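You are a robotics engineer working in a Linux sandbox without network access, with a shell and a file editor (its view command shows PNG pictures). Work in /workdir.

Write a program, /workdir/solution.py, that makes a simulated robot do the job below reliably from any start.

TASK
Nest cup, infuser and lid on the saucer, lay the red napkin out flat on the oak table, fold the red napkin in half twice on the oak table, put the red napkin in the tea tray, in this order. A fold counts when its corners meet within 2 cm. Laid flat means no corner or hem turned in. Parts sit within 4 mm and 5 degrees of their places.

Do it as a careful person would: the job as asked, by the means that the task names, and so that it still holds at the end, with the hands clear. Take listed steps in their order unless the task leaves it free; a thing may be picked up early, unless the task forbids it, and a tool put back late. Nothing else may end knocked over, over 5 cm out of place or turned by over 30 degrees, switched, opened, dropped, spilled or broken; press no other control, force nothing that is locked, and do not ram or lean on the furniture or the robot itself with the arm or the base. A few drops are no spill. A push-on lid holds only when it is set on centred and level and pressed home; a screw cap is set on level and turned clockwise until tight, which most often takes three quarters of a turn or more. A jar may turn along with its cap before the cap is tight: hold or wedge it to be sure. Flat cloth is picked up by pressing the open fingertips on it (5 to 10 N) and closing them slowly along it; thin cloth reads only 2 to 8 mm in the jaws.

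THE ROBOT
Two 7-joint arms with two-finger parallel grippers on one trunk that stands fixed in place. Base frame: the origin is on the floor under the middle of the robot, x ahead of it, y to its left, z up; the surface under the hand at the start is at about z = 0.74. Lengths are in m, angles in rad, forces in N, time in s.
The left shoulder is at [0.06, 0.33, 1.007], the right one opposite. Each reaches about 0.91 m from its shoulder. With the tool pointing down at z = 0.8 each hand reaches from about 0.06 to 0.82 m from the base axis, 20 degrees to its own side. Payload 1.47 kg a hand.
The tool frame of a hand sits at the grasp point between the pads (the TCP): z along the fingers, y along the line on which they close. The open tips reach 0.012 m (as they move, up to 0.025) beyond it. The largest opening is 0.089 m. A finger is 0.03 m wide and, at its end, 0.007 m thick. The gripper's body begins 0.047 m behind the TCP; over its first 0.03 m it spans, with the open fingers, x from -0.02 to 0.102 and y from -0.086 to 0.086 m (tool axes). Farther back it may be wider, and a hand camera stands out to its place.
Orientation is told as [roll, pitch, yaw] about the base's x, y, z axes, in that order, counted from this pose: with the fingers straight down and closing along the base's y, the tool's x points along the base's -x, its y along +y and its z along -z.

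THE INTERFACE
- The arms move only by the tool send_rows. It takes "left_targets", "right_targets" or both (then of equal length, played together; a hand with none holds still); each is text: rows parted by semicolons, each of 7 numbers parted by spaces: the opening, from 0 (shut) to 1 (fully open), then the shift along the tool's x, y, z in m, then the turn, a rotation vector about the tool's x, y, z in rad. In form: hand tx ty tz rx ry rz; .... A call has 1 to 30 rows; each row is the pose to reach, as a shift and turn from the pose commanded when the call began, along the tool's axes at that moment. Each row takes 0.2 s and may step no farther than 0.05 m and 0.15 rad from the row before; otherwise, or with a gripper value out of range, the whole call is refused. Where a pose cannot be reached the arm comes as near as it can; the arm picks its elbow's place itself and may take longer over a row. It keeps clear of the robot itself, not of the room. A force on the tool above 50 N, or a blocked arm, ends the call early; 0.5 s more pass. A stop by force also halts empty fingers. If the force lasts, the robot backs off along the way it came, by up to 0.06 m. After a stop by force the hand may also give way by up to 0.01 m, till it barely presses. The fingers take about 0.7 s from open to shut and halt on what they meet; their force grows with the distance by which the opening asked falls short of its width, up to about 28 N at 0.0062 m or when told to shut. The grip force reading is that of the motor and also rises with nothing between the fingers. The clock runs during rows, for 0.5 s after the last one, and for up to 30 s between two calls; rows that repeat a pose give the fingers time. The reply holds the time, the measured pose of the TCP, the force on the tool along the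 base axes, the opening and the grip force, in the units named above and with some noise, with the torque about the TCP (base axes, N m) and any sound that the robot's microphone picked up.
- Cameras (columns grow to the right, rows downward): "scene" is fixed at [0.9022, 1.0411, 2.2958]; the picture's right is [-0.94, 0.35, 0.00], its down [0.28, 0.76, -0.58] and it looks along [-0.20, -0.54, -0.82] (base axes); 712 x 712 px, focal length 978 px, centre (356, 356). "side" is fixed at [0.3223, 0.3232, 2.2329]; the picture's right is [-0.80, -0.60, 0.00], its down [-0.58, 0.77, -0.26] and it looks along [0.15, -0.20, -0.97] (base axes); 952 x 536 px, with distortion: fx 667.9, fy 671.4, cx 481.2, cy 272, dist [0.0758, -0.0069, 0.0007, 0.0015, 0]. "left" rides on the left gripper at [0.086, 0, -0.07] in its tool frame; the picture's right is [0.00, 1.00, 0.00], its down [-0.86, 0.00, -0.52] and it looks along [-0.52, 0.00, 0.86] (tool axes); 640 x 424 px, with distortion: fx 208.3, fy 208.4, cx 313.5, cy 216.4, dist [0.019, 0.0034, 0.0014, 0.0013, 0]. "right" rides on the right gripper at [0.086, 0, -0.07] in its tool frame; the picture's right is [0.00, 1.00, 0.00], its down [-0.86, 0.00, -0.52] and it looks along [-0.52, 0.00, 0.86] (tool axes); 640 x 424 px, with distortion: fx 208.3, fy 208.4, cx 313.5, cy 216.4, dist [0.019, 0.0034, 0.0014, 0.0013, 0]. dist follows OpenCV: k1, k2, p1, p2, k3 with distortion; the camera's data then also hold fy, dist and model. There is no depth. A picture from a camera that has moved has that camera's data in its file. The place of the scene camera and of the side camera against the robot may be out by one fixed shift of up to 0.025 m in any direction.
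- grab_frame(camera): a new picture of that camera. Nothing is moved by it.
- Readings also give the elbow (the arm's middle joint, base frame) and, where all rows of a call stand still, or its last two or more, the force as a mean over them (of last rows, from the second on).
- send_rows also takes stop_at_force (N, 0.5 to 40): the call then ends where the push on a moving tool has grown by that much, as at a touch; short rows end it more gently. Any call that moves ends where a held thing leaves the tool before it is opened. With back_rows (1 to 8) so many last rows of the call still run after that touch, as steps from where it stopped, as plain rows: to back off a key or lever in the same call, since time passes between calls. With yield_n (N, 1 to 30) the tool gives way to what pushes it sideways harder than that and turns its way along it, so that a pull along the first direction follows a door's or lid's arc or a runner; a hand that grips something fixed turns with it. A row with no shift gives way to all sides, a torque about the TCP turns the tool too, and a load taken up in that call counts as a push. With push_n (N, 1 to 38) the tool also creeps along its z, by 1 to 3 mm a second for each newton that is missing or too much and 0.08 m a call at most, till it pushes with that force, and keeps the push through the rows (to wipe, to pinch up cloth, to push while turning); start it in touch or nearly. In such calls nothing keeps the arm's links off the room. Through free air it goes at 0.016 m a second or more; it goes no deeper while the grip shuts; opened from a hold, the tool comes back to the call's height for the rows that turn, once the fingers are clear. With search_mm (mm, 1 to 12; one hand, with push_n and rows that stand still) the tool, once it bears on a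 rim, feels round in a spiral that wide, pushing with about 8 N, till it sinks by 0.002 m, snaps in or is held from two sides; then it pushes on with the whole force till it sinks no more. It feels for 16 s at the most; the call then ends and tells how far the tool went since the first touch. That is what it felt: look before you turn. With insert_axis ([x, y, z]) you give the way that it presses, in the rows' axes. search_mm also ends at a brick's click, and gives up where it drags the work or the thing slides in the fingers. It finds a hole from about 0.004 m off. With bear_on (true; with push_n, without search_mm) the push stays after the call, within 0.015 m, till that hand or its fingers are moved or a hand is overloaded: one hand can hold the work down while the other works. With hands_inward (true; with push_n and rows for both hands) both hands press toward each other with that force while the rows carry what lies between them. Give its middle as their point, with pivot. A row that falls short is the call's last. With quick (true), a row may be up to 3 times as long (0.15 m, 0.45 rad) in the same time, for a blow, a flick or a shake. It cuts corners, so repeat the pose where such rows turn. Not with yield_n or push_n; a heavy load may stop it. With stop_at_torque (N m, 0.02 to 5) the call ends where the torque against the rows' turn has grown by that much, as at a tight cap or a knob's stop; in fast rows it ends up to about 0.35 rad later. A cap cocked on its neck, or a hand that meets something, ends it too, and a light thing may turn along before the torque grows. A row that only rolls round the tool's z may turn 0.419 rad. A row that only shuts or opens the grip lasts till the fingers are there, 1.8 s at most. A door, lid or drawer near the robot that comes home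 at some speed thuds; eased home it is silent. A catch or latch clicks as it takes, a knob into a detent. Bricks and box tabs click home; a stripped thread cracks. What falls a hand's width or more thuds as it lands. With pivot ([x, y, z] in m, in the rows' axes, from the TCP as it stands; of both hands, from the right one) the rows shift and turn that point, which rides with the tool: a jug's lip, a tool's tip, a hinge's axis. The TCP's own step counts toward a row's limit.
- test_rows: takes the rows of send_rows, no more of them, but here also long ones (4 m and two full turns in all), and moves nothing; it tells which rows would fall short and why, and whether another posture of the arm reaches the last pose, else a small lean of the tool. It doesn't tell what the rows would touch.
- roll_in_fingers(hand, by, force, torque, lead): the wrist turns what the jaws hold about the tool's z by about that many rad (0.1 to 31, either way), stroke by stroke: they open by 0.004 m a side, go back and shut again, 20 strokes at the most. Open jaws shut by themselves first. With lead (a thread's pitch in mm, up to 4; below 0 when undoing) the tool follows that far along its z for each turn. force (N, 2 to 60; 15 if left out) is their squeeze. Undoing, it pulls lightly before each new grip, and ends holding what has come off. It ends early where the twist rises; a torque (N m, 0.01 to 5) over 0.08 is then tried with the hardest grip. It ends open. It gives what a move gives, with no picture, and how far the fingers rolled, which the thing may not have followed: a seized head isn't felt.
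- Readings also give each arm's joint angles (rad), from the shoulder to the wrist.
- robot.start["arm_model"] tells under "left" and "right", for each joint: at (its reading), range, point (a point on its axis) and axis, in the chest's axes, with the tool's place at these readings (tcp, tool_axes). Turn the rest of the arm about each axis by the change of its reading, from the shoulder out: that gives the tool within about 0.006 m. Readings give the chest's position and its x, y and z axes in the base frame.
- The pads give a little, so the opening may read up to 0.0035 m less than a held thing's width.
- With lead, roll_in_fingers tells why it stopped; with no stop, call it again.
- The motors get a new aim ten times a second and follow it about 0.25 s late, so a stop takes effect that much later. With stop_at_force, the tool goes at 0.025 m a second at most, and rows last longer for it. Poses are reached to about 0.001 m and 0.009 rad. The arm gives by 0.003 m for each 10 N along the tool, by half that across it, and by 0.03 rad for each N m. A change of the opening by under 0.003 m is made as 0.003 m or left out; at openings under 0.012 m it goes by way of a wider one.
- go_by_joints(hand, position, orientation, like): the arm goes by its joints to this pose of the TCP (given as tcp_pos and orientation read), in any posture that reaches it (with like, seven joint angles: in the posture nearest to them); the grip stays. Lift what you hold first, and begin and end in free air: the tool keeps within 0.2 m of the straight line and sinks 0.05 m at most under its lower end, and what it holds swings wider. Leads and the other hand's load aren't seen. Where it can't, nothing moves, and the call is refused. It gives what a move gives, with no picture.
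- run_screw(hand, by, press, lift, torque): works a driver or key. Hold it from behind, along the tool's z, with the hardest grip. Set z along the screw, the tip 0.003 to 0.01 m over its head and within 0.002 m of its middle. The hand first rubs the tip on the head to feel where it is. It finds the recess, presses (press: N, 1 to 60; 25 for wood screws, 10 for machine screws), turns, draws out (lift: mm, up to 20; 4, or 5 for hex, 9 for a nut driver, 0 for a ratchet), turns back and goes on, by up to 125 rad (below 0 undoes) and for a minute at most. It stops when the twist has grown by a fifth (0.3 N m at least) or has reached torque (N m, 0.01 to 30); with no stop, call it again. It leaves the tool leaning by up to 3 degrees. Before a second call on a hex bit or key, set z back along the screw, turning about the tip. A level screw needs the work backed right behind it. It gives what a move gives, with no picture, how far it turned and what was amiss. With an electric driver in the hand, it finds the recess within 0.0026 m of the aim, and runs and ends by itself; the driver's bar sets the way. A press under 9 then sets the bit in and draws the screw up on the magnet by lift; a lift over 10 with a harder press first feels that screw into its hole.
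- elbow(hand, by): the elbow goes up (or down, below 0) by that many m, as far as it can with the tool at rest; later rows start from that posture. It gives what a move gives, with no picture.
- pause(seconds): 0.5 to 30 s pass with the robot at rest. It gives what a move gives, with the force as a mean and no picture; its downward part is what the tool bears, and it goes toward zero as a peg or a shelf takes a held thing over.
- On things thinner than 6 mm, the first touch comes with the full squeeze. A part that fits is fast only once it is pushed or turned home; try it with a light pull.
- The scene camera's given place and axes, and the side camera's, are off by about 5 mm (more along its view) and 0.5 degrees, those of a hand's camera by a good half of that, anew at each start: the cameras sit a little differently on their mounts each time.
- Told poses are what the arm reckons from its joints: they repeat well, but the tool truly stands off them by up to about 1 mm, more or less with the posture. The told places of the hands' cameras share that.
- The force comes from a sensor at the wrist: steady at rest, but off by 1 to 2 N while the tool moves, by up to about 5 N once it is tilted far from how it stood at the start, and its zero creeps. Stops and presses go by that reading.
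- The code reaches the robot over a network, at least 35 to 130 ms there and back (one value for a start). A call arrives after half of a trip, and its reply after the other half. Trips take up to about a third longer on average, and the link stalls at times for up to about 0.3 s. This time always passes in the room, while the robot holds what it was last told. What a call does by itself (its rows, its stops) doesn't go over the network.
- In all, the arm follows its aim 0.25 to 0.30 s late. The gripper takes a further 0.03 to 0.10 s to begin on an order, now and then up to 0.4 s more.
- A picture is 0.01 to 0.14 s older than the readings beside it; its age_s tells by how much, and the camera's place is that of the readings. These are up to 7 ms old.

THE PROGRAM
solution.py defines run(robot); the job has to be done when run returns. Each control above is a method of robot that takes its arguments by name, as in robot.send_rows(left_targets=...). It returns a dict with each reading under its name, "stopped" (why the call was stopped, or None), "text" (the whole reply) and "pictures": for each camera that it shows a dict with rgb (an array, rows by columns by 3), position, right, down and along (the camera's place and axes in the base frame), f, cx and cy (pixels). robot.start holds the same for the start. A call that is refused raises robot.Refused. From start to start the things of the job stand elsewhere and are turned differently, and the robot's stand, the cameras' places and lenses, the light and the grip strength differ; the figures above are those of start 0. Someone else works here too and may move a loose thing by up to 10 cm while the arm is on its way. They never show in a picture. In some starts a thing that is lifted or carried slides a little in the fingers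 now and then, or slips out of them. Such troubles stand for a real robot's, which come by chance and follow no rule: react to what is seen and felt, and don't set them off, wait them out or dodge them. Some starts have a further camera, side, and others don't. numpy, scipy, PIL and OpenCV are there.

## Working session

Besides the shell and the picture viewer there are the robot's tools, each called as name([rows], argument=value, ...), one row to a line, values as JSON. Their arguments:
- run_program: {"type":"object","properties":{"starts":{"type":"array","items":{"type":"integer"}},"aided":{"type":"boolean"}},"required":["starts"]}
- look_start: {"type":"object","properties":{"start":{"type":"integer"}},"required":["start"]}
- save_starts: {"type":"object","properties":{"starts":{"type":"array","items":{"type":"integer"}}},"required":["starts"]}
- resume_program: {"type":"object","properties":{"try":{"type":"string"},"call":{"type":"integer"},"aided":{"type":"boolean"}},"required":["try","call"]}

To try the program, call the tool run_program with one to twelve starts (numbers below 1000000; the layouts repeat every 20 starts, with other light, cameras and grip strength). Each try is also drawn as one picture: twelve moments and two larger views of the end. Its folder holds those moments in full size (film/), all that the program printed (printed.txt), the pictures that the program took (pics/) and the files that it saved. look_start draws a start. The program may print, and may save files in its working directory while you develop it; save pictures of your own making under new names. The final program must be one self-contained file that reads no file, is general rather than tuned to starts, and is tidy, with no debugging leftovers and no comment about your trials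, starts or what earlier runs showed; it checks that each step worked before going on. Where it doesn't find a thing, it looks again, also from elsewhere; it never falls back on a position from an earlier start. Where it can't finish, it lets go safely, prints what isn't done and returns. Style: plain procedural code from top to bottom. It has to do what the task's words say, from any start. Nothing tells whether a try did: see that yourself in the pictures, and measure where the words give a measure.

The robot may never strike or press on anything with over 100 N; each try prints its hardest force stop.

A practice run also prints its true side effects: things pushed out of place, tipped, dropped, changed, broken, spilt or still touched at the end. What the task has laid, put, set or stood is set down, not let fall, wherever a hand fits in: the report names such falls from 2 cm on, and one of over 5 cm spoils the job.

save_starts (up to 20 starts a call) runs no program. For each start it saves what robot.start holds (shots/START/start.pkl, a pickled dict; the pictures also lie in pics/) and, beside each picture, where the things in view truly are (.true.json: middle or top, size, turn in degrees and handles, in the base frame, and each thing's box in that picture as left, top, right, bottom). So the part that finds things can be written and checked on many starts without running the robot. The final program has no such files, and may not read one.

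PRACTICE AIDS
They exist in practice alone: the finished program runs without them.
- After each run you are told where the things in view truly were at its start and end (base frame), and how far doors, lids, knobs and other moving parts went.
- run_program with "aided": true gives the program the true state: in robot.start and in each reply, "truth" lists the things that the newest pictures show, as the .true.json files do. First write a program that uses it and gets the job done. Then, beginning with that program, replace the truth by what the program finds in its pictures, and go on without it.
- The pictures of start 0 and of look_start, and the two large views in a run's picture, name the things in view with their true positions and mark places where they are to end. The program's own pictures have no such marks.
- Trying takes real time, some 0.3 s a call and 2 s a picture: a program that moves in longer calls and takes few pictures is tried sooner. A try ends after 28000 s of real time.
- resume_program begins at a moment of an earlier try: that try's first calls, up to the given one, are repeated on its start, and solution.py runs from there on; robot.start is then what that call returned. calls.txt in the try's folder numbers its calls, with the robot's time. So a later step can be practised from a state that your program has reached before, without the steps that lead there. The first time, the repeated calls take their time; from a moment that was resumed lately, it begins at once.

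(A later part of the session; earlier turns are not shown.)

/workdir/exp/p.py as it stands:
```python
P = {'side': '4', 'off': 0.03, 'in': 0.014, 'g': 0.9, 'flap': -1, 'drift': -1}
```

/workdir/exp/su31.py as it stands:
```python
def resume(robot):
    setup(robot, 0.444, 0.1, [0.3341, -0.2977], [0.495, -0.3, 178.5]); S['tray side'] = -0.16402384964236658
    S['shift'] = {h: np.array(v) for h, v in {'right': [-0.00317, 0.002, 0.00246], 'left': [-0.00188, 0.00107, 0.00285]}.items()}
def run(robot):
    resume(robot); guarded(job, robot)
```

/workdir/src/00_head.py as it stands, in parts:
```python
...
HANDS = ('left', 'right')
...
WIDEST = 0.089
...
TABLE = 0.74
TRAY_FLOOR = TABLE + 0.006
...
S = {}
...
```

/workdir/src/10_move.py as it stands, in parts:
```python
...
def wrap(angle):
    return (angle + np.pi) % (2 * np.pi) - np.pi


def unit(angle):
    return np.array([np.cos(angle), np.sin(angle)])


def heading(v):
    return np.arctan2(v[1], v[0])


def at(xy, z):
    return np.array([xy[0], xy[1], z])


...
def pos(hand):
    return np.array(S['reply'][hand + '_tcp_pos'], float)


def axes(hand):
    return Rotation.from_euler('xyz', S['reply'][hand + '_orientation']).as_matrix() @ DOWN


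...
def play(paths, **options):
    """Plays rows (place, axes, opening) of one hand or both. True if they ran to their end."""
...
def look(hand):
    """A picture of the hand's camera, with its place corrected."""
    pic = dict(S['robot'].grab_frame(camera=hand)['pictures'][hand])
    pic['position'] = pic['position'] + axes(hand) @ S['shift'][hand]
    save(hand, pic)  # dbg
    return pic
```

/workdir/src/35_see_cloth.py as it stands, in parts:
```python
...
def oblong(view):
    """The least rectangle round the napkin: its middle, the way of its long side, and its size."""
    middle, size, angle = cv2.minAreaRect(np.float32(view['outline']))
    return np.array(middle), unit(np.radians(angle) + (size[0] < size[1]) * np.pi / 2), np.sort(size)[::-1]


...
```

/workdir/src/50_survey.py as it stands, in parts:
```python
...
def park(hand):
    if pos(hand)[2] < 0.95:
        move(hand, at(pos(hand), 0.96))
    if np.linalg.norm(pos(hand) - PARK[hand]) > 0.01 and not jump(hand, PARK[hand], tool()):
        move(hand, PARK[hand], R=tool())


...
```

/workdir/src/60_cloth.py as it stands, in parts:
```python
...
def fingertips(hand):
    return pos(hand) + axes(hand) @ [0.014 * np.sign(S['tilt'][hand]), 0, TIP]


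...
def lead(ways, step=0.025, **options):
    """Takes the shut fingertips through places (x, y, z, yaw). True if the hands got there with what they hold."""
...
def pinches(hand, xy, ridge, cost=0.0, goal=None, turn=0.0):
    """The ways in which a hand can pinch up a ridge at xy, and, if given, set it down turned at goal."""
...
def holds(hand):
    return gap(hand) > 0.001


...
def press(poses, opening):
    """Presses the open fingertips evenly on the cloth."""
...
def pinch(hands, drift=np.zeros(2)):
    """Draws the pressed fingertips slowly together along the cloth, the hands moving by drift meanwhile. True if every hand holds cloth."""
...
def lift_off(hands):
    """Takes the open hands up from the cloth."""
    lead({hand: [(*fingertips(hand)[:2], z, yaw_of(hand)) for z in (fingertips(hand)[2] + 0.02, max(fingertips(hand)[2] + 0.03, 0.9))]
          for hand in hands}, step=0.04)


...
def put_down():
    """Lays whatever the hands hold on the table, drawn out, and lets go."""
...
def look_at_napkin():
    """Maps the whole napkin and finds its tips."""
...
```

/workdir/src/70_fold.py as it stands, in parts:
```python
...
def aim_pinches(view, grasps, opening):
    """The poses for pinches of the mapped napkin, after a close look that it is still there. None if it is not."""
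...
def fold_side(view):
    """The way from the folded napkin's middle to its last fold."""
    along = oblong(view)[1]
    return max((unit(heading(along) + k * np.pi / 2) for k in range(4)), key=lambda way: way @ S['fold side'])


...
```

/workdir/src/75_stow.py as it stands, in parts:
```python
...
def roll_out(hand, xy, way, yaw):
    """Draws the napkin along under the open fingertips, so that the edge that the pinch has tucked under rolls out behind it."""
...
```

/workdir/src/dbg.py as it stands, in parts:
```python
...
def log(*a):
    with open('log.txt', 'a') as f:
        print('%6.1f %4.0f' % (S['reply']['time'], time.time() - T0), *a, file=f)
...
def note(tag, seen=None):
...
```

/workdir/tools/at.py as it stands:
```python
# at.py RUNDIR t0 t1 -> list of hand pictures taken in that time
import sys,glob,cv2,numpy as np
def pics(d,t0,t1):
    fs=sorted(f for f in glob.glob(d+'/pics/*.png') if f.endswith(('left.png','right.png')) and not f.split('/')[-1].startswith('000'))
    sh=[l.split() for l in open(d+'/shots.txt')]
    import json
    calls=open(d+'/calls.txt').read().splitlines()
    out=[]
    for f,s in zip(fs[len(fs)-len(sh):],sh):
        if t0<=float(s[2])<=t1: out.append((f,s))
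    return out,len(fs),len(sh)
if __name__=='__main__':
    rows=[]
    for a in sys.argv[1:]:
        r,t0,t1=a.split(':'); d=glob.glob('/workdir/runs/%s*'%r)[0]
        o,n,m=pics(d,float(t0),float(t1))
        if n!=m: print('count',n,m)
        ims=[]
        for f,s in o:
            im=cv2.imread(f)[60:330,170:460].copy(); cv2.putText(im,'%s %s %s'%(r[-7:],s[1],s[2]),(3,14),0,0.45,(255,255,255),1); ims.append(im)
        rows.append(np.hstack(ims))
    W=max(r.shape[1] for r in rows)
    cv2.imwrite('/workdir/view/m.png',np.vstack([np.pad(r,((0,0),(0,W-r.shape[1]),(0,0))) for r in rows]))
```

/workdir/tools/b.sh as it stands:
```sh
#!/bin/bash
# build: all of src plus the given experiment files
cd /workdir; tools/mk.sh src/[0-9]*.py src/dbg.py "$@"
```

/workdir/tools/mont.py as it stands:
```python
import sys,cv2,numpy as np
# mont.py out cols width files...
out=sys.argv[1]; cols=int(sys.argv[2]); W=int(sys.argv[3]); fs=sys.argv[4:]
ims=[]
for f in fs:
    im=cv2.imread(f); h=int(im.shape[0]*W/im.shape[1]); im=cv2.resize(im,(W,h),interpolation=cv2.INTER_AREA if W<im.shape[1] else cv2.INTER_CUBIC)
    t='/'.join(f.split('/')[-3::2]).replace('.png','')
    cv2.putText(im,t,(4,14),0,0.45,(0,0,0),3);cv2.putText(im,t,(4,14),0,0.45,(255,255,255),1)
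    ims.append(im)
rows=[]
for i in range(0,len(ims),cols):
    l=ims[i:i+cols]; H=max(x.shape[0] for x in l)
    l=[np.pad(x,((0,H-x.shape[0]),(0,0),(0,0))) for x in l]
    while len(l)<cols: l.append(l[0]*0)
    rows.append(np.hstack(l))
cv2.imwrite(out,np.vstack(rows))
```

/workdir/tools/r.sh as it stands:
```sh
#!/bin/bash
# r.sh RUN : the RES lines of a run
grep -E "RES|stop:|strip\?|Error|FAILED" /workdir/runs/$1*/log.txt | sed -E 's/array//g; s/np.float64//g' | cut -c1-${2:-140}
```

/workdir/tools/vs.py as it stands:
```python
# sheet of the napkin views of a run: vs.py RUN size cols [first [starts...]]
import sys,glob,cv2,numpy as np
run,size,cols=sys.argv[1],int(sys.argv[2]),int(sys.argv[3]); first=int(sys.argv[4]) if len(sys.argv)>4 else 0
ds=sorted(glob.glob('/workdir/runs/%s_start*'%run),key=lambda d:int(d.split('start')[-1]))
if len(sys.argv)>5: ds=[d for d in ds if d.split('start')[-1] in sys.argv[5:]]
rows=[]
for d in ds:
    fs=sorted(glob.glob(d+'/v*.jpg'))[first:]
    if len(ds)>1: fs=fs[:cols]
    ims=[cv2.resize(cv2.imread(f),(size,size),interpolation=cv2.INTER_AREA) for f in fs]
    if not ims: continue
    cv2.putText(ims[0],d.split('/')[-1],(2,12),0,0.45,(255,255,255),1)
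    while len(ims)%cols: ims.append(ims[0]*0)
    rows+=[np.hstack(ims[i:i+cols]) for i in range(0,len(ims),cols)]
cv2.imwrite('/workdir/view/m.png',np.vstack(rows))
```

View /workdir/view/m.png

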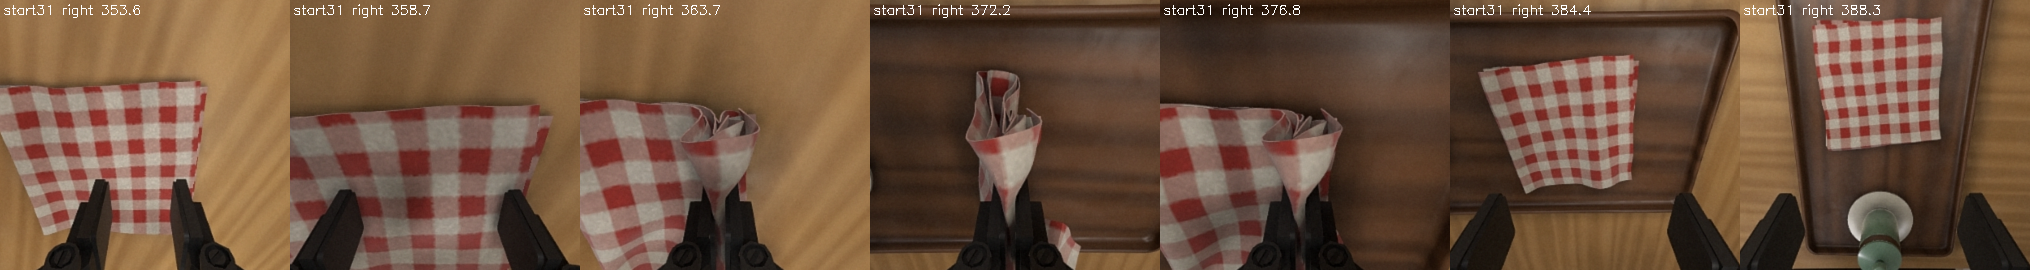

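```bash
cd /workdir && cat > exp/c2.py <<'EOF'

def plan_carry(view):
    middle, outward = oblong(view)[0], fold_side(view)
    S['fold side'] = outward
    hems = unit(heading(outward) - np.pi / 2)
    a, s = np.array([outward, hems]) @ (view['outline'] - middle).T
    spot = middle + (a[abs(s - P['off']) < 0.02].max() - P['in'] - P['g'] * WIDEST / 2) * outward + P['off'] * hems
    S['frame'] = middle, -outward, hems; note('carry')  # dbg
    free = S['tray way'] * np.sign((S['tray'] - S['stack']) @ S['tray way'])
    ways = []
    for hand in HANDS:
        for way, goal in ((free, S['tray'] + 0.15 * free), (-free, S['tray'])):
            turn = wrap(heading(way) - heading(outward))
            goal = goal + P['off'] * unit(heading(way) - np.pi / 2)
            ways += [dict(grasp, hand=hand, way=way, goal=goal, turn=turn)
                     for grasp in pinches(hand, spot, hems, 0.05 * abs(turn) + 0.5 * (hand == 'left'), goal, turn)]
    return min(ways, key=lambda way: way['cost'], default=None)


def carry_to_tray(view):
    grasp = plan_carry(view)
    hand, way, goal, yaw = grasp['hand'], grasp['way'], grasp['goal'], grasp['yaw'] + grasp['turn']
    log('   carry', P, hand, way, goal, round(grasp['cost'], 2), grasp['yaw'], grasp['tilt'], grasp['turn'])  # dbg
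    if hand == 'right':
        park('left')
    LAY = P['lay']
    places = lambda steps: {hand: [(*(goal + ahead * way), TRAY_FLOOR + z, yaw) for ahead, z in steps]}
    aims = aim_pinches(view, {hand: grasp}, P['g'])
    press(aims, P['g'])
    pinch([hand], -P['g'] * WIDEST / 2 * S['fold side'] * P.get('drift', 1))
    note('pinch'); look(hand)  # dbg
    lifted = [(*(fingertips(hand)[:2] - 0.03 * S['fold side']), z, grasp['yaw']) for z in (TABLE + 0.1, TRAY_FLOOR + LAY[0][1])]
    if not (lead({hand: lifted}) and lead(places(LAY[:2]), hold=2) and holds(hand)):
        return put_down()
    S['frame'] = goal, -way, way[::-1] * [1, -1]; note('hang'); look(hand)  # dbg
    lead(places(LAY[2:-2]), step=0.02)
    lead(places(LAY[-2:]), step=0.008)
    note('down'); look(hand)  # dbg
    release(hand, goal, way, yaw)
    note('end')
    lift_off([hand])
    look(hand)
    S['napkin'], S['fold side'] = goal - 0.075 * way, way


def release(hand, goal, way, yaw):
    p, R = pos(hand), axes(hand)
    for rows in (((0.005, 0, 0.3), (0.015, 0, 0.6)), ((0.015, 0.02, 0.7), (0.015, 0.045, 0.7))):
        play({hand: [(p + at(ahead * way, z), R, g) for ahead, z, g in rows]})
    S['held'] = {}
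    note('open'); look(hand)  # dbg
    roll_out(hand, goal - 0.04 * way - P['off'] * unit(heading(way) - np.pi / 2), -way, yaw)


def job(robot):
    S.update(folds=2, napkin=np.array([0.58, 0.14])); S['fold side'] = -unit(0.3)
    view = look_at_napkin()
    carry_to_tray(view)
EOF
echo "P = {'off': 0.045, 'in': 0.004, 'g': 0.97, 'lay': LAY}" > exp/p.py; tools/b.sh exp/p.py exp/c2.py exp/su31.py
```

```text
built
```

resume_program(try="200_start31", call=223, aided=true)

```text
start 31: the program ran to its end; ended at 388 s after 35 calls; force stops 0; side effects: none; picture: runs/203_start31/film.png
truly, at the start (base frame, m): green cup middle [0.474, -0.355, 0.783], turned 179.0 degrees; steel infuser middle [0.476, -0.245, 0.777], turned 179.0 degrees; green lid middle [0.575, -0.303, 0.761], turned 179.0 degrees; red napkin middle [0.557, 0.316, 0.759], its own corners [[0.583, 0.366, 0.741], [0.653, 0.298, 0.741], [0.577, 0.169, 0.741], [0.444, 0.367, 0.743]], 31% lying open; oak table top [0.624, -0.185, 0.74], turned 90.0 degrees; tea tray top [0.495, -0.301, 0.746], turned -1.0 degrees; tea tray middle [0.495, -0.301, 0.751], turned -1.0 degrees; saucer middle [0.337, -0.297, 0.752], turned 179.0 degrees
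truly, at the end (base frame, m): green cup middle [0.337, -0.297, 0.787], turned 179.0 degrees; steel infuser middle [0.336, -0.297, 0.804], turned 179.0 degrees; green lid middle [0.336, -0.297, 0.844], turned 178.0 degrees; red napkin middle [0.584, -0.292, 0.755], its own corners [[0.639, -0.204, 0.748], [0.661, -0.217, 0.748], [0.654, -0.21, 0.748], [0.647, -0.211, 0.747]], 22% lying open; oak table top [0.624, -0.185, 0.74], turned 90.0 degrees; tea tray top [0.495, -0.301, 0.746], turned -1.0 degrees; tea tray middle [0.495, -0.301, 0.751], turned -1.0 degrees; saucer middle [0.337, -0.297, 0.752], turned 179.0 degrees
```

```bash
cd /workdir; tools/r.sh 203; python tools/at.py 203_start31:350:400
```

```text
 346.6    9 RES carry a [72 83 86 79] s [75 75 77 83] z [1 1 2 3] max 13 tip [-56  17] 0.0222 0.0889
 360.9   49 RES pinch a [75 86 90 79] s [78 78 80 83] z [1 1 2 3] max 14 tip [  4 359] 0.0222 0.0117
 369.8   83 RES hang a [159 162 163 172] s [41 37 39 45] z [16  8  8 32] max 27 tip [-95 713] 0.0222 0.0117
 375.0  106 RES down a [ 91  98 104  79] s [47 50 41 51] z [7 8 8 9] max 27 tip [-95 713] 0.0222 0.0117
 377.1  117 RES open a [ 91  98 105  80] s [47 50 42 54] z [7 8 8 9] max 27 tip [-95 713] 0.0222 0.062
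 386.3  147 RES end a [150 157 164 141] s [48 49 42 55] z [7 8 8 8] max 26 tip [-95 713] 0.0222 0.062
```

View /workdir/view/m.png

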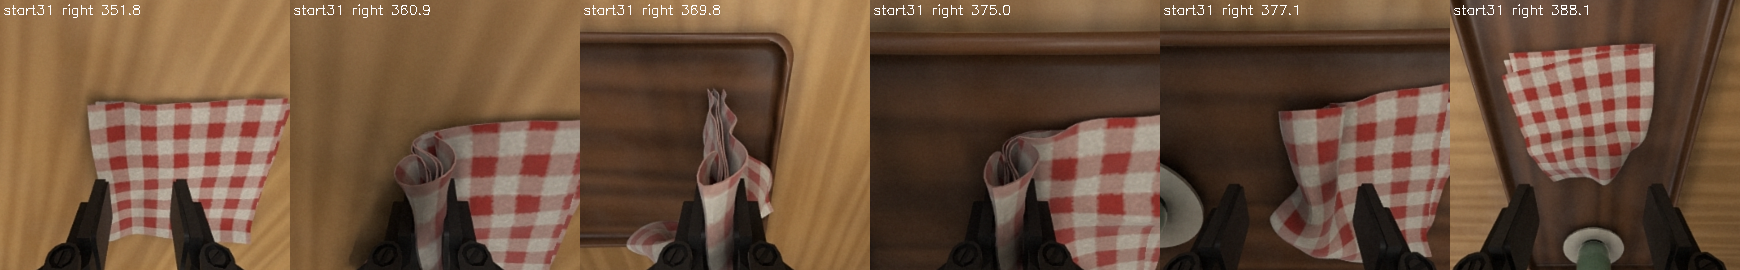

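```bash
cd /workdir && for r in 174_start16 179_start16; do echo "=== $r"; awk '/^def job|^def carry|^def lay_|^P = /{f=1} f' runs/$r/solution.py | tail -52 | cut -c1-200; done; grep -n "^LAY" runs/17[3-9]_start16/solution.py runs/18[04]*/solution.py | cut -c1-220 | head -14
```

```text
=== 174_start16

def pairs(c):
    d = np.linalg.norm(c[:, None] - c, axis=-1)
    return np.round(1000 * np.sort(d[np.triu_indices(4, 1)]))
def note(tag, seen=None):
    if 'truth' not in S['robot'].start: return
    middle, along, across = S['frame']
    loc = lambda p: np.round(1000 * (np.asarray(p)[..., :2] - middle) @ np.array([along, across]).T).astype(int)
    c = tc()
    if tag == 'start' and 'top' in S:
        T, B = (k[np.argsort(c[k, :2] @ along)] for k in (S['top'][:2], S['top'][2:])); S['order'] = [B[0], T[0], T[1], B[1]]
    elif tag == 'start' or 'order' not in S: S['order'] = np.argsort(c[:, :2] @ along + np.sign((c[:, :2] - middle) @ along) * 10 + c[:, 2] * 20)
    c = c[S['order']]
    log('RES', tag, 'a', loc(c)[:, 0], 's', loc(c)[:, 1], 'z', np.round(1000 * (c[:, 2] - TABLE)).astype(int), 'max', int(pairs(c)[-1]),
        *([None if seen[h] is None else loc(seen[h]) for h in HANDS] if seen else ['tip', loc(fingertips('left')), gap('left'), gap('right')]))
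def mark_top():
    if 'truth' in S['robot'].start: S['top'] = np.argsort(tc()[:, 0])
# outer finger inside the fold edge, opening, push, flap, lift
CASES = [(0.022, 0.97, 13, 1), (-0.005, 0.8, 7, -1), (0.004, 0.97, 9, 0)]
def job(robot):
    inside, op, push, flap = CASES[ticket('m14a')]; log('RES case', inside, op, push, flap)
    S['order'] = [1, 2, 3, 0]; S['napkin'] = np.array([0.49, 0.28])
    view = look_at_napkin()
    middle, along, size = oblong(view)
    hems = max((unit(heading(along) + k * np.pi / 2) for k in range(4)), key=lambda way: way @ unit(SLANT))
    outward = -hems; left = outward[::-1] * [-1, 1]
    a, s = np.array([outward, left]) @ (view['outline'] - middle).T
    spot = middle + (a[abs(s) < 0.02].max() - inside - op * WIDEST / 2) * outward
    S['frame'] = middle, hems, hems[::-1] * [-1, 1]; note('carry')
    hand = 'left'
    grasp = min(pinches(hand, spot, left), key=lambda way: way['cost']); yaw = grasp['yaw']
    grasp['flap'] = flap * np.sign(outward @ grasp['pose'][1][:2, 1])
    aims = aim_pinches(view, {hand: grasp}, min(op + 0.1, 0.92))
    press(aims, op); look(hand)
    p, R = pos(hand), axes(hand)
    gs = [op, op, *np.linspace(op, 0.1, round((op - 0.1) / 0.06) + 1), 0, 0]
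    play({hand: [(p, R, g) for g in gs]}, push_n=push)
    move(hand, pos(hand) + 0.012 * UP, step=0.006)
    note('pinch'); look(hand)
    end = np.array([0.56, 0.34]) + 0.05 * outward
    places = lambda steps: {hand: [(*(end + 0.8 * ahead * outward), TABLE + z, yaw) for ahead, z in steps]}
    lead({hand: [(*spot, TABLE + 0.2, yaw)]}); lead(places(GRAZE[:2]), hold=2); note('hang'); look(hand)
    if tc()[:, 2].min() < TABLE + 0.003 and gap(hand) < 0.0032: return
    lead(places(GRAZE[2:-2]), step=0.02); lead(places(GRAZE[-2:]), step=0.008); note('down'); look(hand)
    put_down(); note('end')
    S['napkin'] = end - 0.04 * outward; is_packet(look_at_napkin())
def resume(robot):
    setup(robot, 0.542, 0.347, [0.529, 0.049], [0.487, -0.103, 75.0]); S['tray side'] = 0.1525
    S['shift'] = {h: np.array(v) for h, v in SH.items()}
def run(robot):
    resume(robot); guarded(job, robot)
SH = {'right': [-0.00189, -0.00084, 0.00044], 'left': [0.00115, 0.00199, -1e-05]}
=== 179_start16
        *([None if seen[h] is None else loc(seen[h]) for h in HANDS] if seen else ['tip', loc(fingertips('left')), gap('left'), gap('right')]))
def mark_top():
    if 'truth' in S['robot'].start: S['top'] = np.argsort(tc()[:, 0])
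CASES = [(0.0, 0.85, 'back'), (0.0, 0.85, 'iron'), (0.0, 0.85, 'pat')]
def job(robot):
    inside, op, how = CASES[ticket('m14c')]; log('RES case', inside, op, how)
    S['order'] = [1, 2, 3, 0]; S['napkin'] = np.array([0.49, 0.28])
    view = look_at_napkin()
    middle, along, size = oblong(view)
    hems = max((unit(heading(along) + k * np.pi / 2) for k in range(4)), key=lambda way: way @ unit(SLANT))
    outward = -hems; left = outward[::-1] * [-1, 1]
    a, s = np.array([outward, left]) @ (view['outline'] - middle).T
    spot = middle + (a[abs(s) < 0.02].max() - inside - op * WIDEST / 2) * outward
    S['frame'] = middle, hems, hems[::-1] * [-1, 1]; note('carry')
    hand = 'left'
    grasp = min(pinches(hand, spot, left), key=lambda way: way['cost']); yaw = grasp['yaw']
    aims = aim_pinches(view, {hand: grasp}, op)
    press(aims, op); pinch([hand])
    note('pinch')
    end = np.array([0.56, 0.34]) + 0.06 * outward
    places = lambda steps: {hand: [(*(end + ahead * outward), TABLE + z, yaw) for ahead, z in steps]}
    lead({hand: [(*(spot + 0.03 * hems), TABLE + 0.1, yaw)]}); lead(places([(-0.17, 0.17), (-0.17, 0.135)]), hold=1); note('hang')
    lead(places([(-0.125, 0.118), (-0.085, 0.095), (-0.05, 0.065), (-0.025, 0.033)]), step=0.02); lead(places([(-0.02, 0.008), (0, 0.005)]), step=0.008); note('down')
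    p, R = pos(hand), axes(hand); o = at(outward, 0)
    row = lambda ahead, z, g, R=R: (p + ahead * o + z * UP, R, g)
    def spread(a0, g0, g1, push=5):
        play({hand: [row(a0, 0, g0)] * 4 + [row(a0 + (g - g0) * WIDEST / 2, 0, g) for g in np.linspace(g0, g1, round((g1 - g0) / 0.08))]}, push_n=push)
    if how == 'back':
        play({hand: [row(0, 0, 0.3), row(0, 0.008, 0.3), row(0, 0.016, 0.3)]}); look(hand)
        play({hand: [row(-0.01, 0.016, 0.3), row(-0.02, 0.016, 0.3), row(-0.028, 0.014, 0.3)]}); look(hand)
        play({hand: [row(-0.028, 0.006, 0.3), row(-0.028, 0, 0.3)]}); look(hand)
        spread(-0.028, 0.3, 0.95)
    else:
        play({hand: [row(0.005, 0, 0.3), row(0.015, 0, 0.6), row(0.015, 0.02, 0.7), row(0.015, 0.045, 0.7)]}); look(hand)
        if how == 'iron':
            play({hand: [row(-0.008, 0.045, 0.1), row(-0.008, 0.03, 0.1), row(-0.008, 0.015, 0.1)]}); look(hand)
            play({hand: [row(-0.008, 0.005, 0.1), row(-0.008, 0, 0.1)]}); look(hand)
            spread(-0.008, 0.1, 0.8)
        else:
            R2 = tool(yaw + np.pi / 2 * np.sign(-wrist_turn(hand, end, yaw)))
            move(hand, p + 0.045 * UP, R=R2, opening=0.9); look(hand)
            move(hand, p - 0.008 * UP, step=0.01); look(hand)
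            play({hand: [(pos(hand), R2, 0.9)] * 10}, push_n=8); look(hand)
    move(hand, pos(hand) + 0.04 * UP, step=0.02); look(hand)
    S['held'] = {}; note('end')
    S['napkin'] = end - 0.04 * outward; is_packet(look_at_napkin())
def resume(robot):
    setup(robot, 0.542, 0.347, [0.529, 0.049], [0.487, -0.103, 75.0]); S['tray side'] = 0.1525
    S['shift'] = {h: np.array(v) for h, v in SH.items()}
def run(robot):
    resume(robot); guarded(job, robot)
SH = {'right': [-0.00189, -0.00084, 0.00044], 'left': [0.00115, 0.00199, -1e-05]}
runs/180_start11/solution.py:1213:LAY = [(-0.17, 0.29), (-0.17, 0.135), (-0.125, 0.118), (-0.085, 0.095), (-0.05, 0.065), (-0.025, 0.033), (-0.02, 0.008), (0, 0.005)]
runs/180_start2/solution.py:1213:LAY = [(-0.17, 0.29), (-0.17, 0.135), (-0.125, 0.118), (-0.085, 0.095), (-0.05, 0.065), (-0.025, 0.033), (-0.02, 0.008), (0, 0.005)]
runs/180_start3/solution.py:1213:LAY = [(-0.17, 0.29), (-0.17, 0.135), (-0.125, 0.118), (-0.085, 0.095), (-0.05, 0.065), (-0.025, 0.033), (-0.02, 0.008), (0, 0.005)]
runs/180_start4/solution.py:1213:LAY = [(-0.17, 0.29), (-0.17, 0.135), (-0.125, 0.118), (-0.085, 0.095), (-0.05, 0.065), (-0.025, 0.033), (-0.02, 0.008), (0, 0.005)]
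runs/180_start5/solution.py:1213:LAY = [(-0.17, 0.29), (-0.17, 0.135), (-0.125, 0.118), (-0.085, 0.095), (-0.05, 0.065), (-0.025, 0.033), (-0.02, 0.008), (0, 0.005)]
runs/180_start6/solution.py:1213:LAY = [(-0.17, 0.29), (-0.17, 0.135), (-0.125, 0.118), (-0.085, 0.095), (-0.05, 0.065), (-0.025, 0.033), (-0.02, 0.008), (0, 0.005)]
runs/184_start4/solution.py:1214:LAY = [(-0.17, 0.25), (-0.17, 0.11), (-0.135, 0.092), (-0.095, 0.072), (-0.06, 0.05), (-0.035, 0.028), (-0.03, 0.008), (0, 0.005)]
```

```bash
cd /workdir && echo "P = {'off': 0.015, 'in': 0.001, 'g': 0.7, 'lay': [(-0.17, 0.25), (-0.17, 0.135), (-0.125, 0.118), (-0.085, 0.095), (-0.05, 0.065), (-0.025, 0.033), (-0.02, 0.008), (0, 0.005)]}" > exp/p.py; tools/b.sh exp/p.py exp/c2.py exp/su31.py
```

```text
built
```

resume_program(try="200_start31", call=223, aided=true)

```text
start 31: the program ran to its end; ended at 389 s after 36 calls; force stops 0; side effects: none; picture: runs/204_start31/film.png
truly, at the start (base frame, m): green cup middle [0.474, -0.355, 0.783], turned 179.0 degrees; steel infuser middle [0.476, -0.245, 0.777], turned 179.0 degrees; green lid middle [0.575, -0.303, 0.761], turned 179.0 degrees; red napkin middle [0.557, 0.316, 0.759], its own corners [[0.583, 0.366, 0.741], [0.653, 0.298, 0.741], [0.577, 0.169, 0.741], [0.444, 0.367, 0.743]], 31% lying open; oak table top [0.624, -0.185, 0.74], turned 90.0 degrees; tea tray top [0.495, -0.301, 0.746], turned -1.0 degrees; tea tray middle [0.495, -0.301, 0.751], turned -1.0 degrees; saucer middle [0.337, -0.297, 0.752], turned 179.0 degrees
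truly, at the end (base frame, m): green cup middle [0.337, -0.297, 0.787], turned 179.0 degrees; steel infuser middle [0.336, -0.297, 0.804], turned 179.0 degrees; green lid middle [0.336, -0.297, 0.844], turned 178.0 degrees; red napkin middle [0.59, -0.294, 0.749], its own corners [[0.67, -0.217, 0.749], [0.673, -0.218, 0.748], [0.669, -0.212, 0.748], [0.665, -0.219, 0.747]], 25% lying open; oak table top [0.624, -0.185, 0.74], turned 90.0 degrees; tea tray top [0.495, -0.301, 0.746], turned -1.0 degrees; tea tray middle [0.495, -0.301, 0.751], turned -1.0 degrees; saucer middle [0.337, -0.297, 0.752], turned 179.0 degrees
```

```bash
cd /workdir; tools/r.sh 204; python tools/at.py 204_start31:350:400
```

```text
 346.6    9 RES carry a [72 83 86 79] s [76 76 78 83] z [1 1 2 3] max 13 tip [-56  17] 0.0222 0.0889
 360.6   52 RES pinch a [78 89 92 85] s [78 78 80 85] z [1 1 2 3] max 13 tip [  4 360] 0.0222 0.0059
 369.6  107 RES hang a [167 174 175 181] s [63 70 71 76] z [18 23 25 31] max 23 tip [-95 743] 0.0222 0.0059
 375.6  137 RES down a [112 116 120 117] s [72 79 72 74] z [7 8 8 9] max 8 tip [-95 743] 0.0222 0.0059
 378.2  146 RES open a [108 112 116 113] s [71 78 71 73] z [7 8 8 9] max 8 tip [-95 743] 0.0222 0.0628
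 387.5  178 RES end a [168 172 176 173] s [70 78 72 73] z [7 8 8 9] max 8 tip [-95 743] 0.0222 0.0616
```

View /workdir/view/m.png

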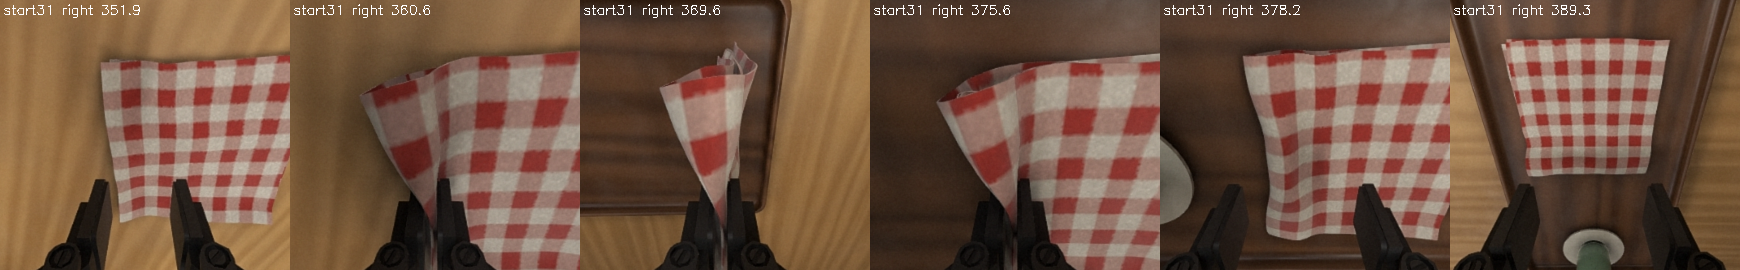

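```bash
cd /workdir && python tools/at.py 200_start35:262:330 200_start37:320:393 200_start37:657:705 200_start31:280:331
```

```text
(no output)
```

View /workdir/view/m.png

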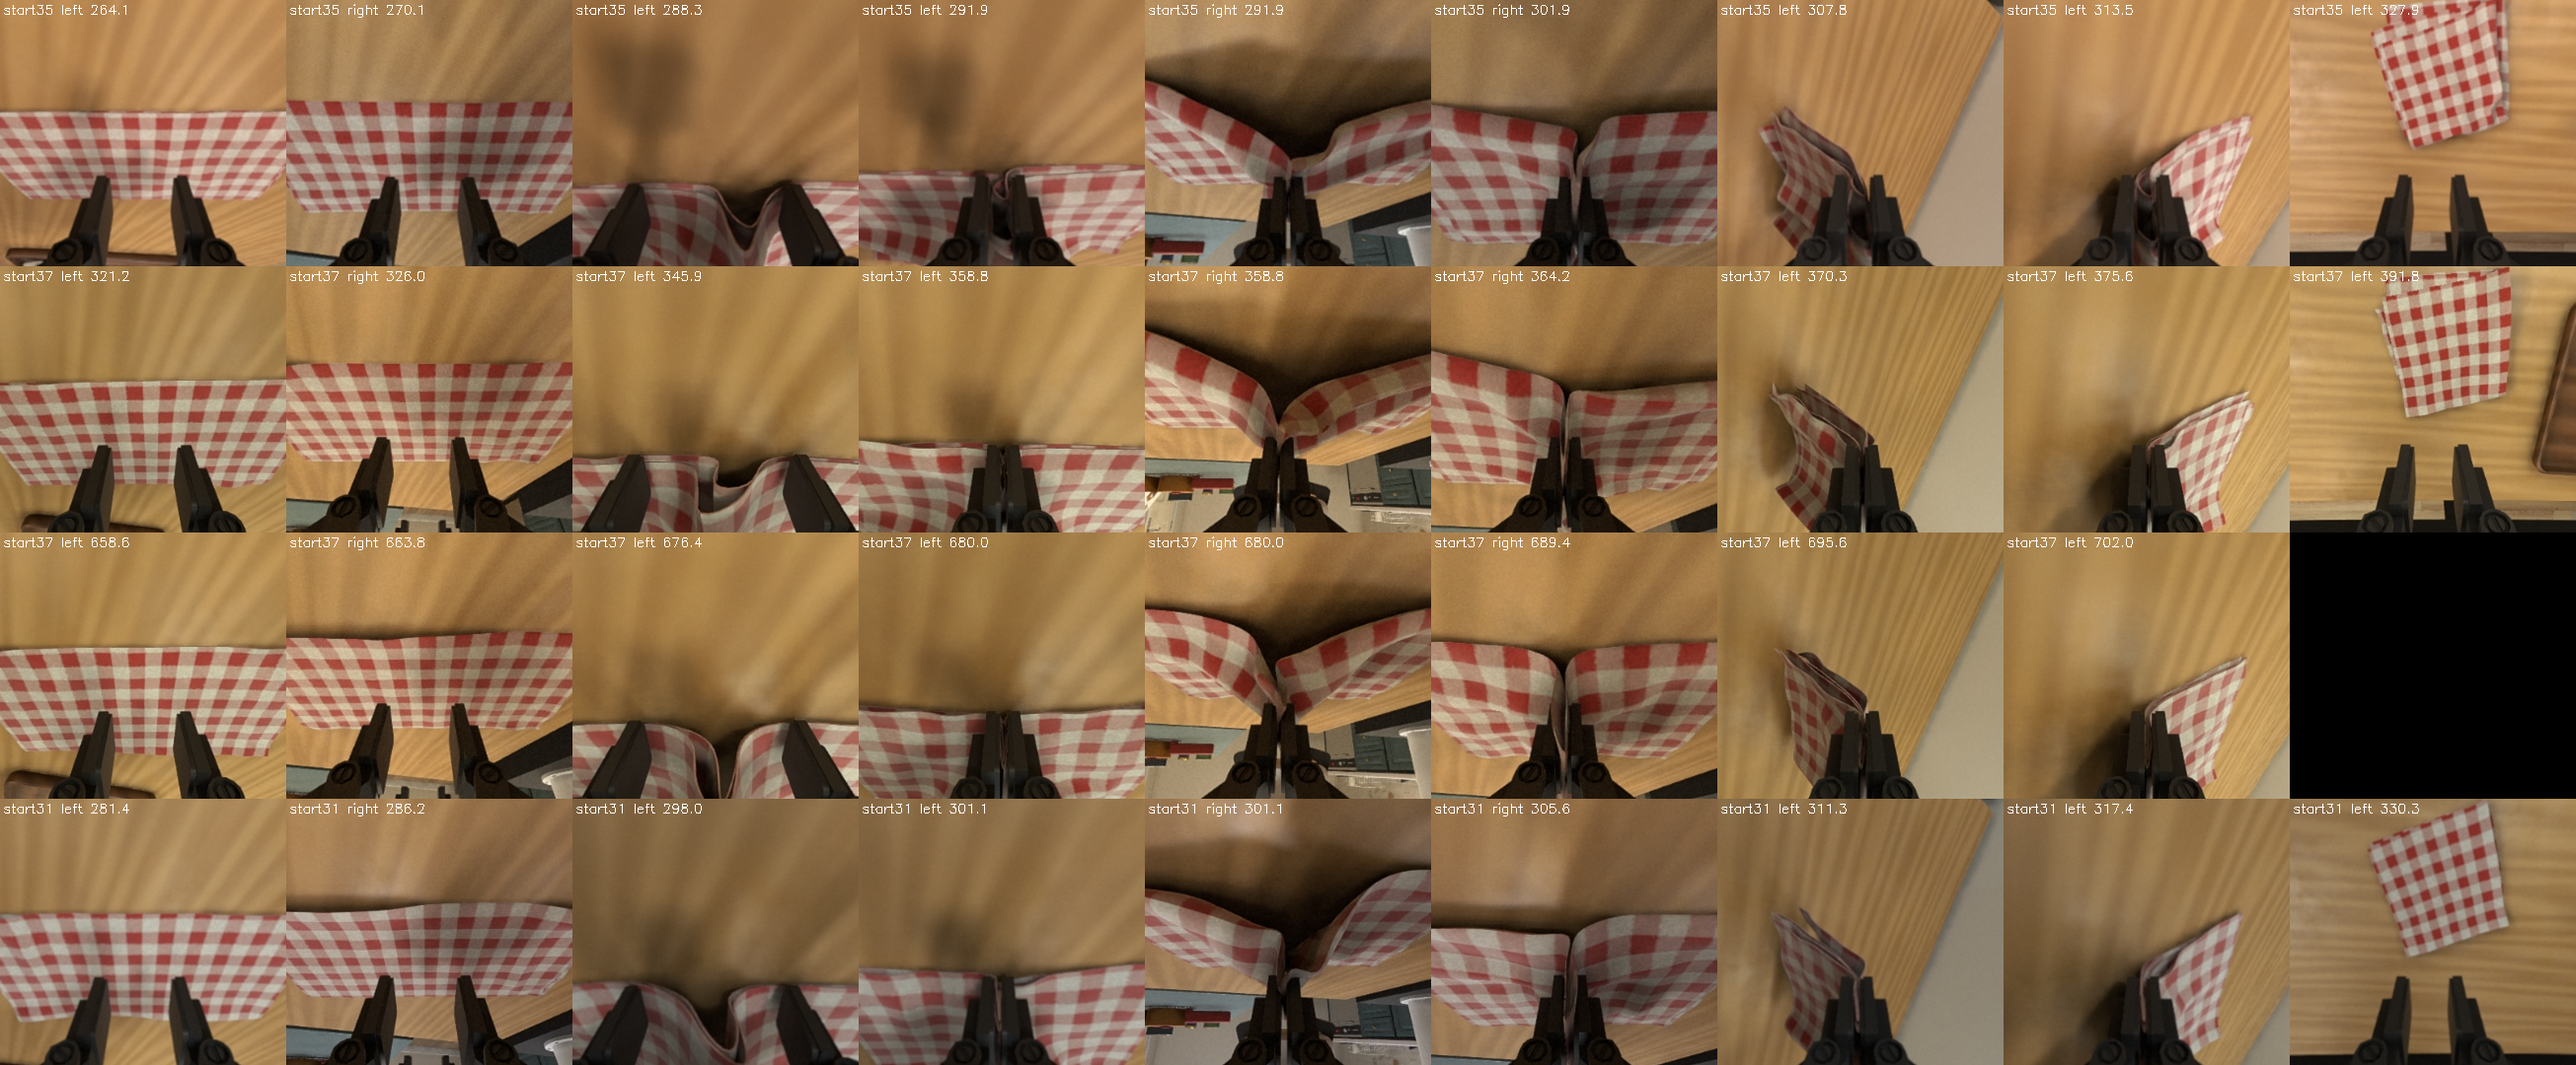

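```bash
cd /workdir && ls runs | cut -d_ -f1 | sort | uniq -c | awk '$1>4' | tr '\n' ';'; echo; for r in $(ls runs | cut -d_ -f1 | sort | uniq -c | awk '$1>6{print $2}' | tail -3); do for d in runs/${r}_*; do echo $d $(stat -c '%y' $d/solution.py | cut -c12-19) $(stat -c '%y' $d/film.png | cut -c12-19) $(tail -1 $d/log.txt 2>/dev/null | cut -c1-12); done; done; grep -h "near infuser\|near lid\|near cup" runs/200_*/log.txt runs/188_*/log.txt | wc -l; awk '/26[0-9]\.[0-9] s/' runs/200_start35/calls.txt | head
```

```text
     12 035;     12 039;      6 040;      6 042;      6 046;      6 047;      6 050;      6 053;      6 057;      6 058;      6 156;      6 158;      6 180;      6 188;      6 200;
runs/035_start0 06:29:45 00:00:00
runs/035_start1 06:30:09 00:00:00
runs/035_start10 06:30:07 00:00:00
runs/035_start11 06:30:08 00:00:00
runs/035_start2 06:29:44 00:00:00
runs/035_start3 06:29:45 00:00:00
runs/035_start4 06:29:46 00:00:00
runs/035_start5 06:30:06 00:00:00
runs/035_start6 06:29:45 00:00:00
runs/035_start7 06:29:46 00:00:00
runs/035_start8 06:30:09 00:00:00
runs/035_start9 06:30:09 00:00:00
runs/039_start10 06:53:33 00:00:00 111.2 119
runs/039_start11 06:52:59 00:00:00 119.9 135
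runs/039_start12 06:52:58 00:00:00 111.5 126
runs/039_start13 06:52:59 00:00:00 117.3 130
runs/039_start14 06:53:30 00:00:00 104.1 112
runs/039_start2 06:53:31 00:00:00 110.1 117
runs/039_start3 06:53:31 00:00:00 107.4 116
runs/039_start5 06:52:58 00:00:00 105.7 120
runs/039_start6 06:53:32 00:00:00 122.5 136
runs/039_start7 06:52:59 00:00:00 103.4 122
runs/039_start8 06:53:33 00:00:00 112.7 120
runs/039_start9 06:52:54 00:00:00 106.5 123
164
164 260.2 s send_rows
165 260.3 s grab_frame
166 262.7 s go_by_joints
167 264.1 s send_rows
168 264.2 s grab_frame
169 268.0 s go_by_joints
```

```bash
cd /workdir && python tools/at.py 200_start21:68:70 200_start21:83:85 200_start38:71:73 200_start38:105:107 200_start31:72:74 200_start31:98:100 >/dev/null; python - <<'EOF'
import cv2, numpy as np
im=cv2.imread('/workdir/view/m.png'); h=270
rows=[im[i*h:(i+1)*h,:290] for i in range(im.shape[0]//h)]
cv2.imwrite('/workdir/view/m.png', cv2.resize(np.hstack(rows),None,fx=1.3,fy=1.3))
EOF
for f in runs/200_*/log.txt runs/188_*/log.txt runs/180_*/log.txt; do echo -n "$f: "; grep -A1 -E "down (cup|infuser|lid)" $f | grep near | awk '{printf "%s %s %s %s %s | ", $4,$5,$6,$7,$NF}'; echo; done
```

```text
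runs/200_start21/log.txt: cup [ 0.6888 -0.3097] 0.84 | infuser [ 0.6883 -0.3105] 0.69 | 
runs/200_start23/log.txt: cup [ 0.4401 -0.2779] 0.87 | infuser [ 0.4399 -0.2775] 0.82 | lid [ 0.4385 -0.2769] 0.76 | 
runs/200_start31/log.txt: cup [ 0.3351 -0.2996] 0.84 | infuser [ 0.334 -0.2975] 0.78 | lid [ 0.3341 -0.2978] 0.74 | 
runs/200_start35/log.txt: cup [ 0.399 -0.3916] 0.83 | cup [ 0.3999 -0.3872] 0.85 | infuser [ 0.3985 -0.3875] 0.79 | lid [ 0.398 -0.3877] 0.79 | 
runs/200_start37/log.txt: cup [ 0.4391 -0.4332] 0.87 | infuser [ 0.4384 -0.4344] 0.79 | lid [ 0.438 -0.4345] 0.75 | 
runs/200_start38/log.txt: cup [ 0.6301 -0.4266] 0.86 | infuser [ 0.6306 -0.4251] 0.69 | lid [ 0.6303 -0.4258] 0.69 | 
runs/188_start20/log.txt: cup [ 0.4873 -0.4522] 0.88 | infuser [ 0.4877 -0.4529] 0.82 | lid [ 0.4871 -0.4532] 0.75 | 
runs/188_start27/log.txt: cup [ 0.4225 -0.0164] 0.87 | infuser [ 0.4236 -0.0177] 0.79 | lid [ 0.423 -0.0175] 0.76 | 
runs/188_start28/log.txt: cup [ 0.4183 -0.2599] 0.86 | infuser [ 0.4183 -0.26 0.78 | lid [ 0.4185 -0.2598] 0.76 | 
runs/188_start32/log.txt: cup [ 0.4052 -0.248 0.87 | infuser [ 0.4053 -0.2482] 0.78 | lid [ 0.4043 -0.2486] 0.76 | 
runs/188_start33/log.txt: cup [ 0.6613 -0.3609] 0.87 | infuser [ 0.6621 -0.3614] 0.76 | lid [ 0.6617 -0.3616] 0.72 | 
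runs/188_start34/log.txt: cup [ 0.7176 -0.2991] 0.88 | infuser [ 0.7172 -0.299 0.77 | lid [ 0.7162 -0.2981] 0.72 | 
runs/180_start11/log.txt: cup [ 0.336 -0.3 0.82 | cup [ 0.3365 -0.2992] 0.85 | cup [ 0.3372 -0.2996] 0.85 | cup [ 0.3373 -0.2991] 0.83 | 
runs/180_start2/log.txt: cup [ 0.3362 -0.4188] 0.86 | infuser [ 0.3355 -0.4187] 0.75 | lid [ 0.3349 -0.4196] 0.78 | 
runs/180_start3/log.txt: cup [ 0.4417 -0.2777] 0.84 | infuser [ 0.4416 -0.278 0.79 | lid [ 0.4408 -0.2768] 0.77 | 
runs/180_start4/log.txt: cup [ 0.684 -0.1487] 0.83 | infuser [ 0.6838 -0.1482] 0.76 | lid [ 0.6821 -0.1476] 0.76 | 
runs/180_start5/log.txt: cup [ 0.3858 -0.5546] 0.87 | cup [ 0.3881 -0.5561] 0.86 | infuser [ 0.3881 -0.5565] 0.79 | lid [ 0.3876 -0.5561] 0.77 | 
runs/180_start6/log.txt: cup [ 0.3283 -0.186 0.90 | infuser [ 0.3274 -0.1839] 0.81 | lid [ 0.3266 -0.1836] 0.76 | 
```

View /workdir/view/m.png

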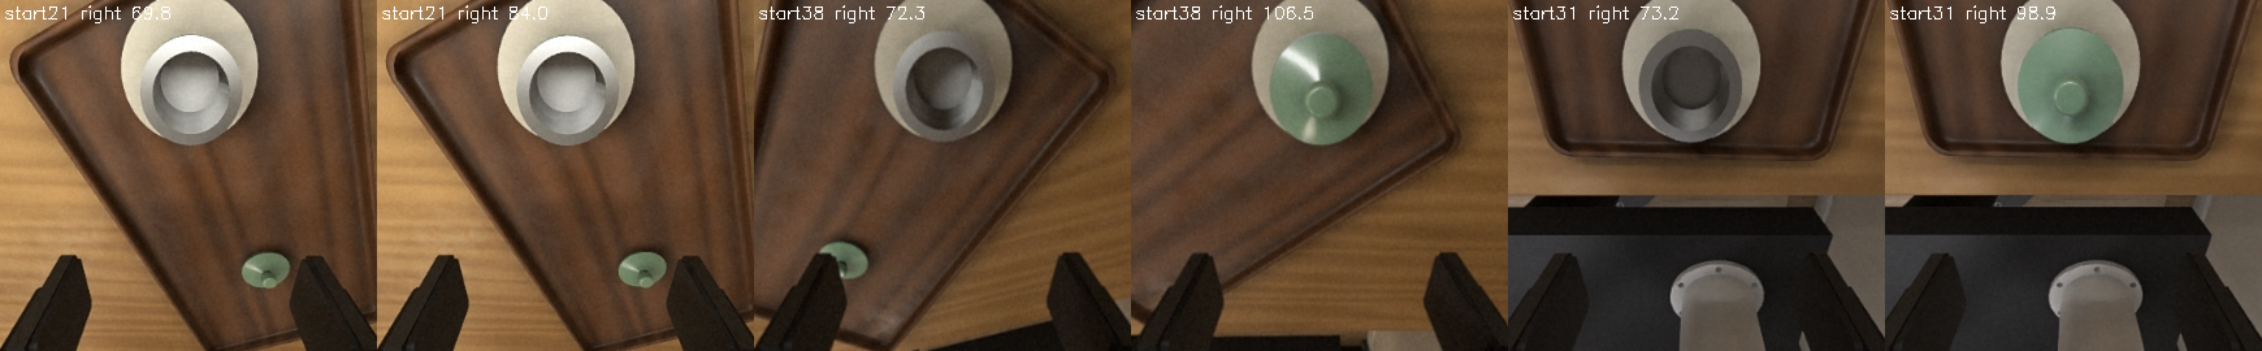

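```bash
cd /workdir && python tools/vs.py 200 190 16; python tools/mont.py view/c.png 8 250 runs/200_*/c*.jpg; ls runs/200_*/c*.jpg | tr '\n' ' '
```

```text
runs/200_start23/c01.jpg runs/200_start31/c01.jpg runs/200_start31/c02.jpg runs/200_start31/c03.jpg runs/200_start35/c01.jpg runs/200_start35/c02.jpg runs/200_start37/c01.jpg runs/200_start37/c02.jpg runs/200_start37/c03.jpg runs/200_start37/c04.jpg 
```

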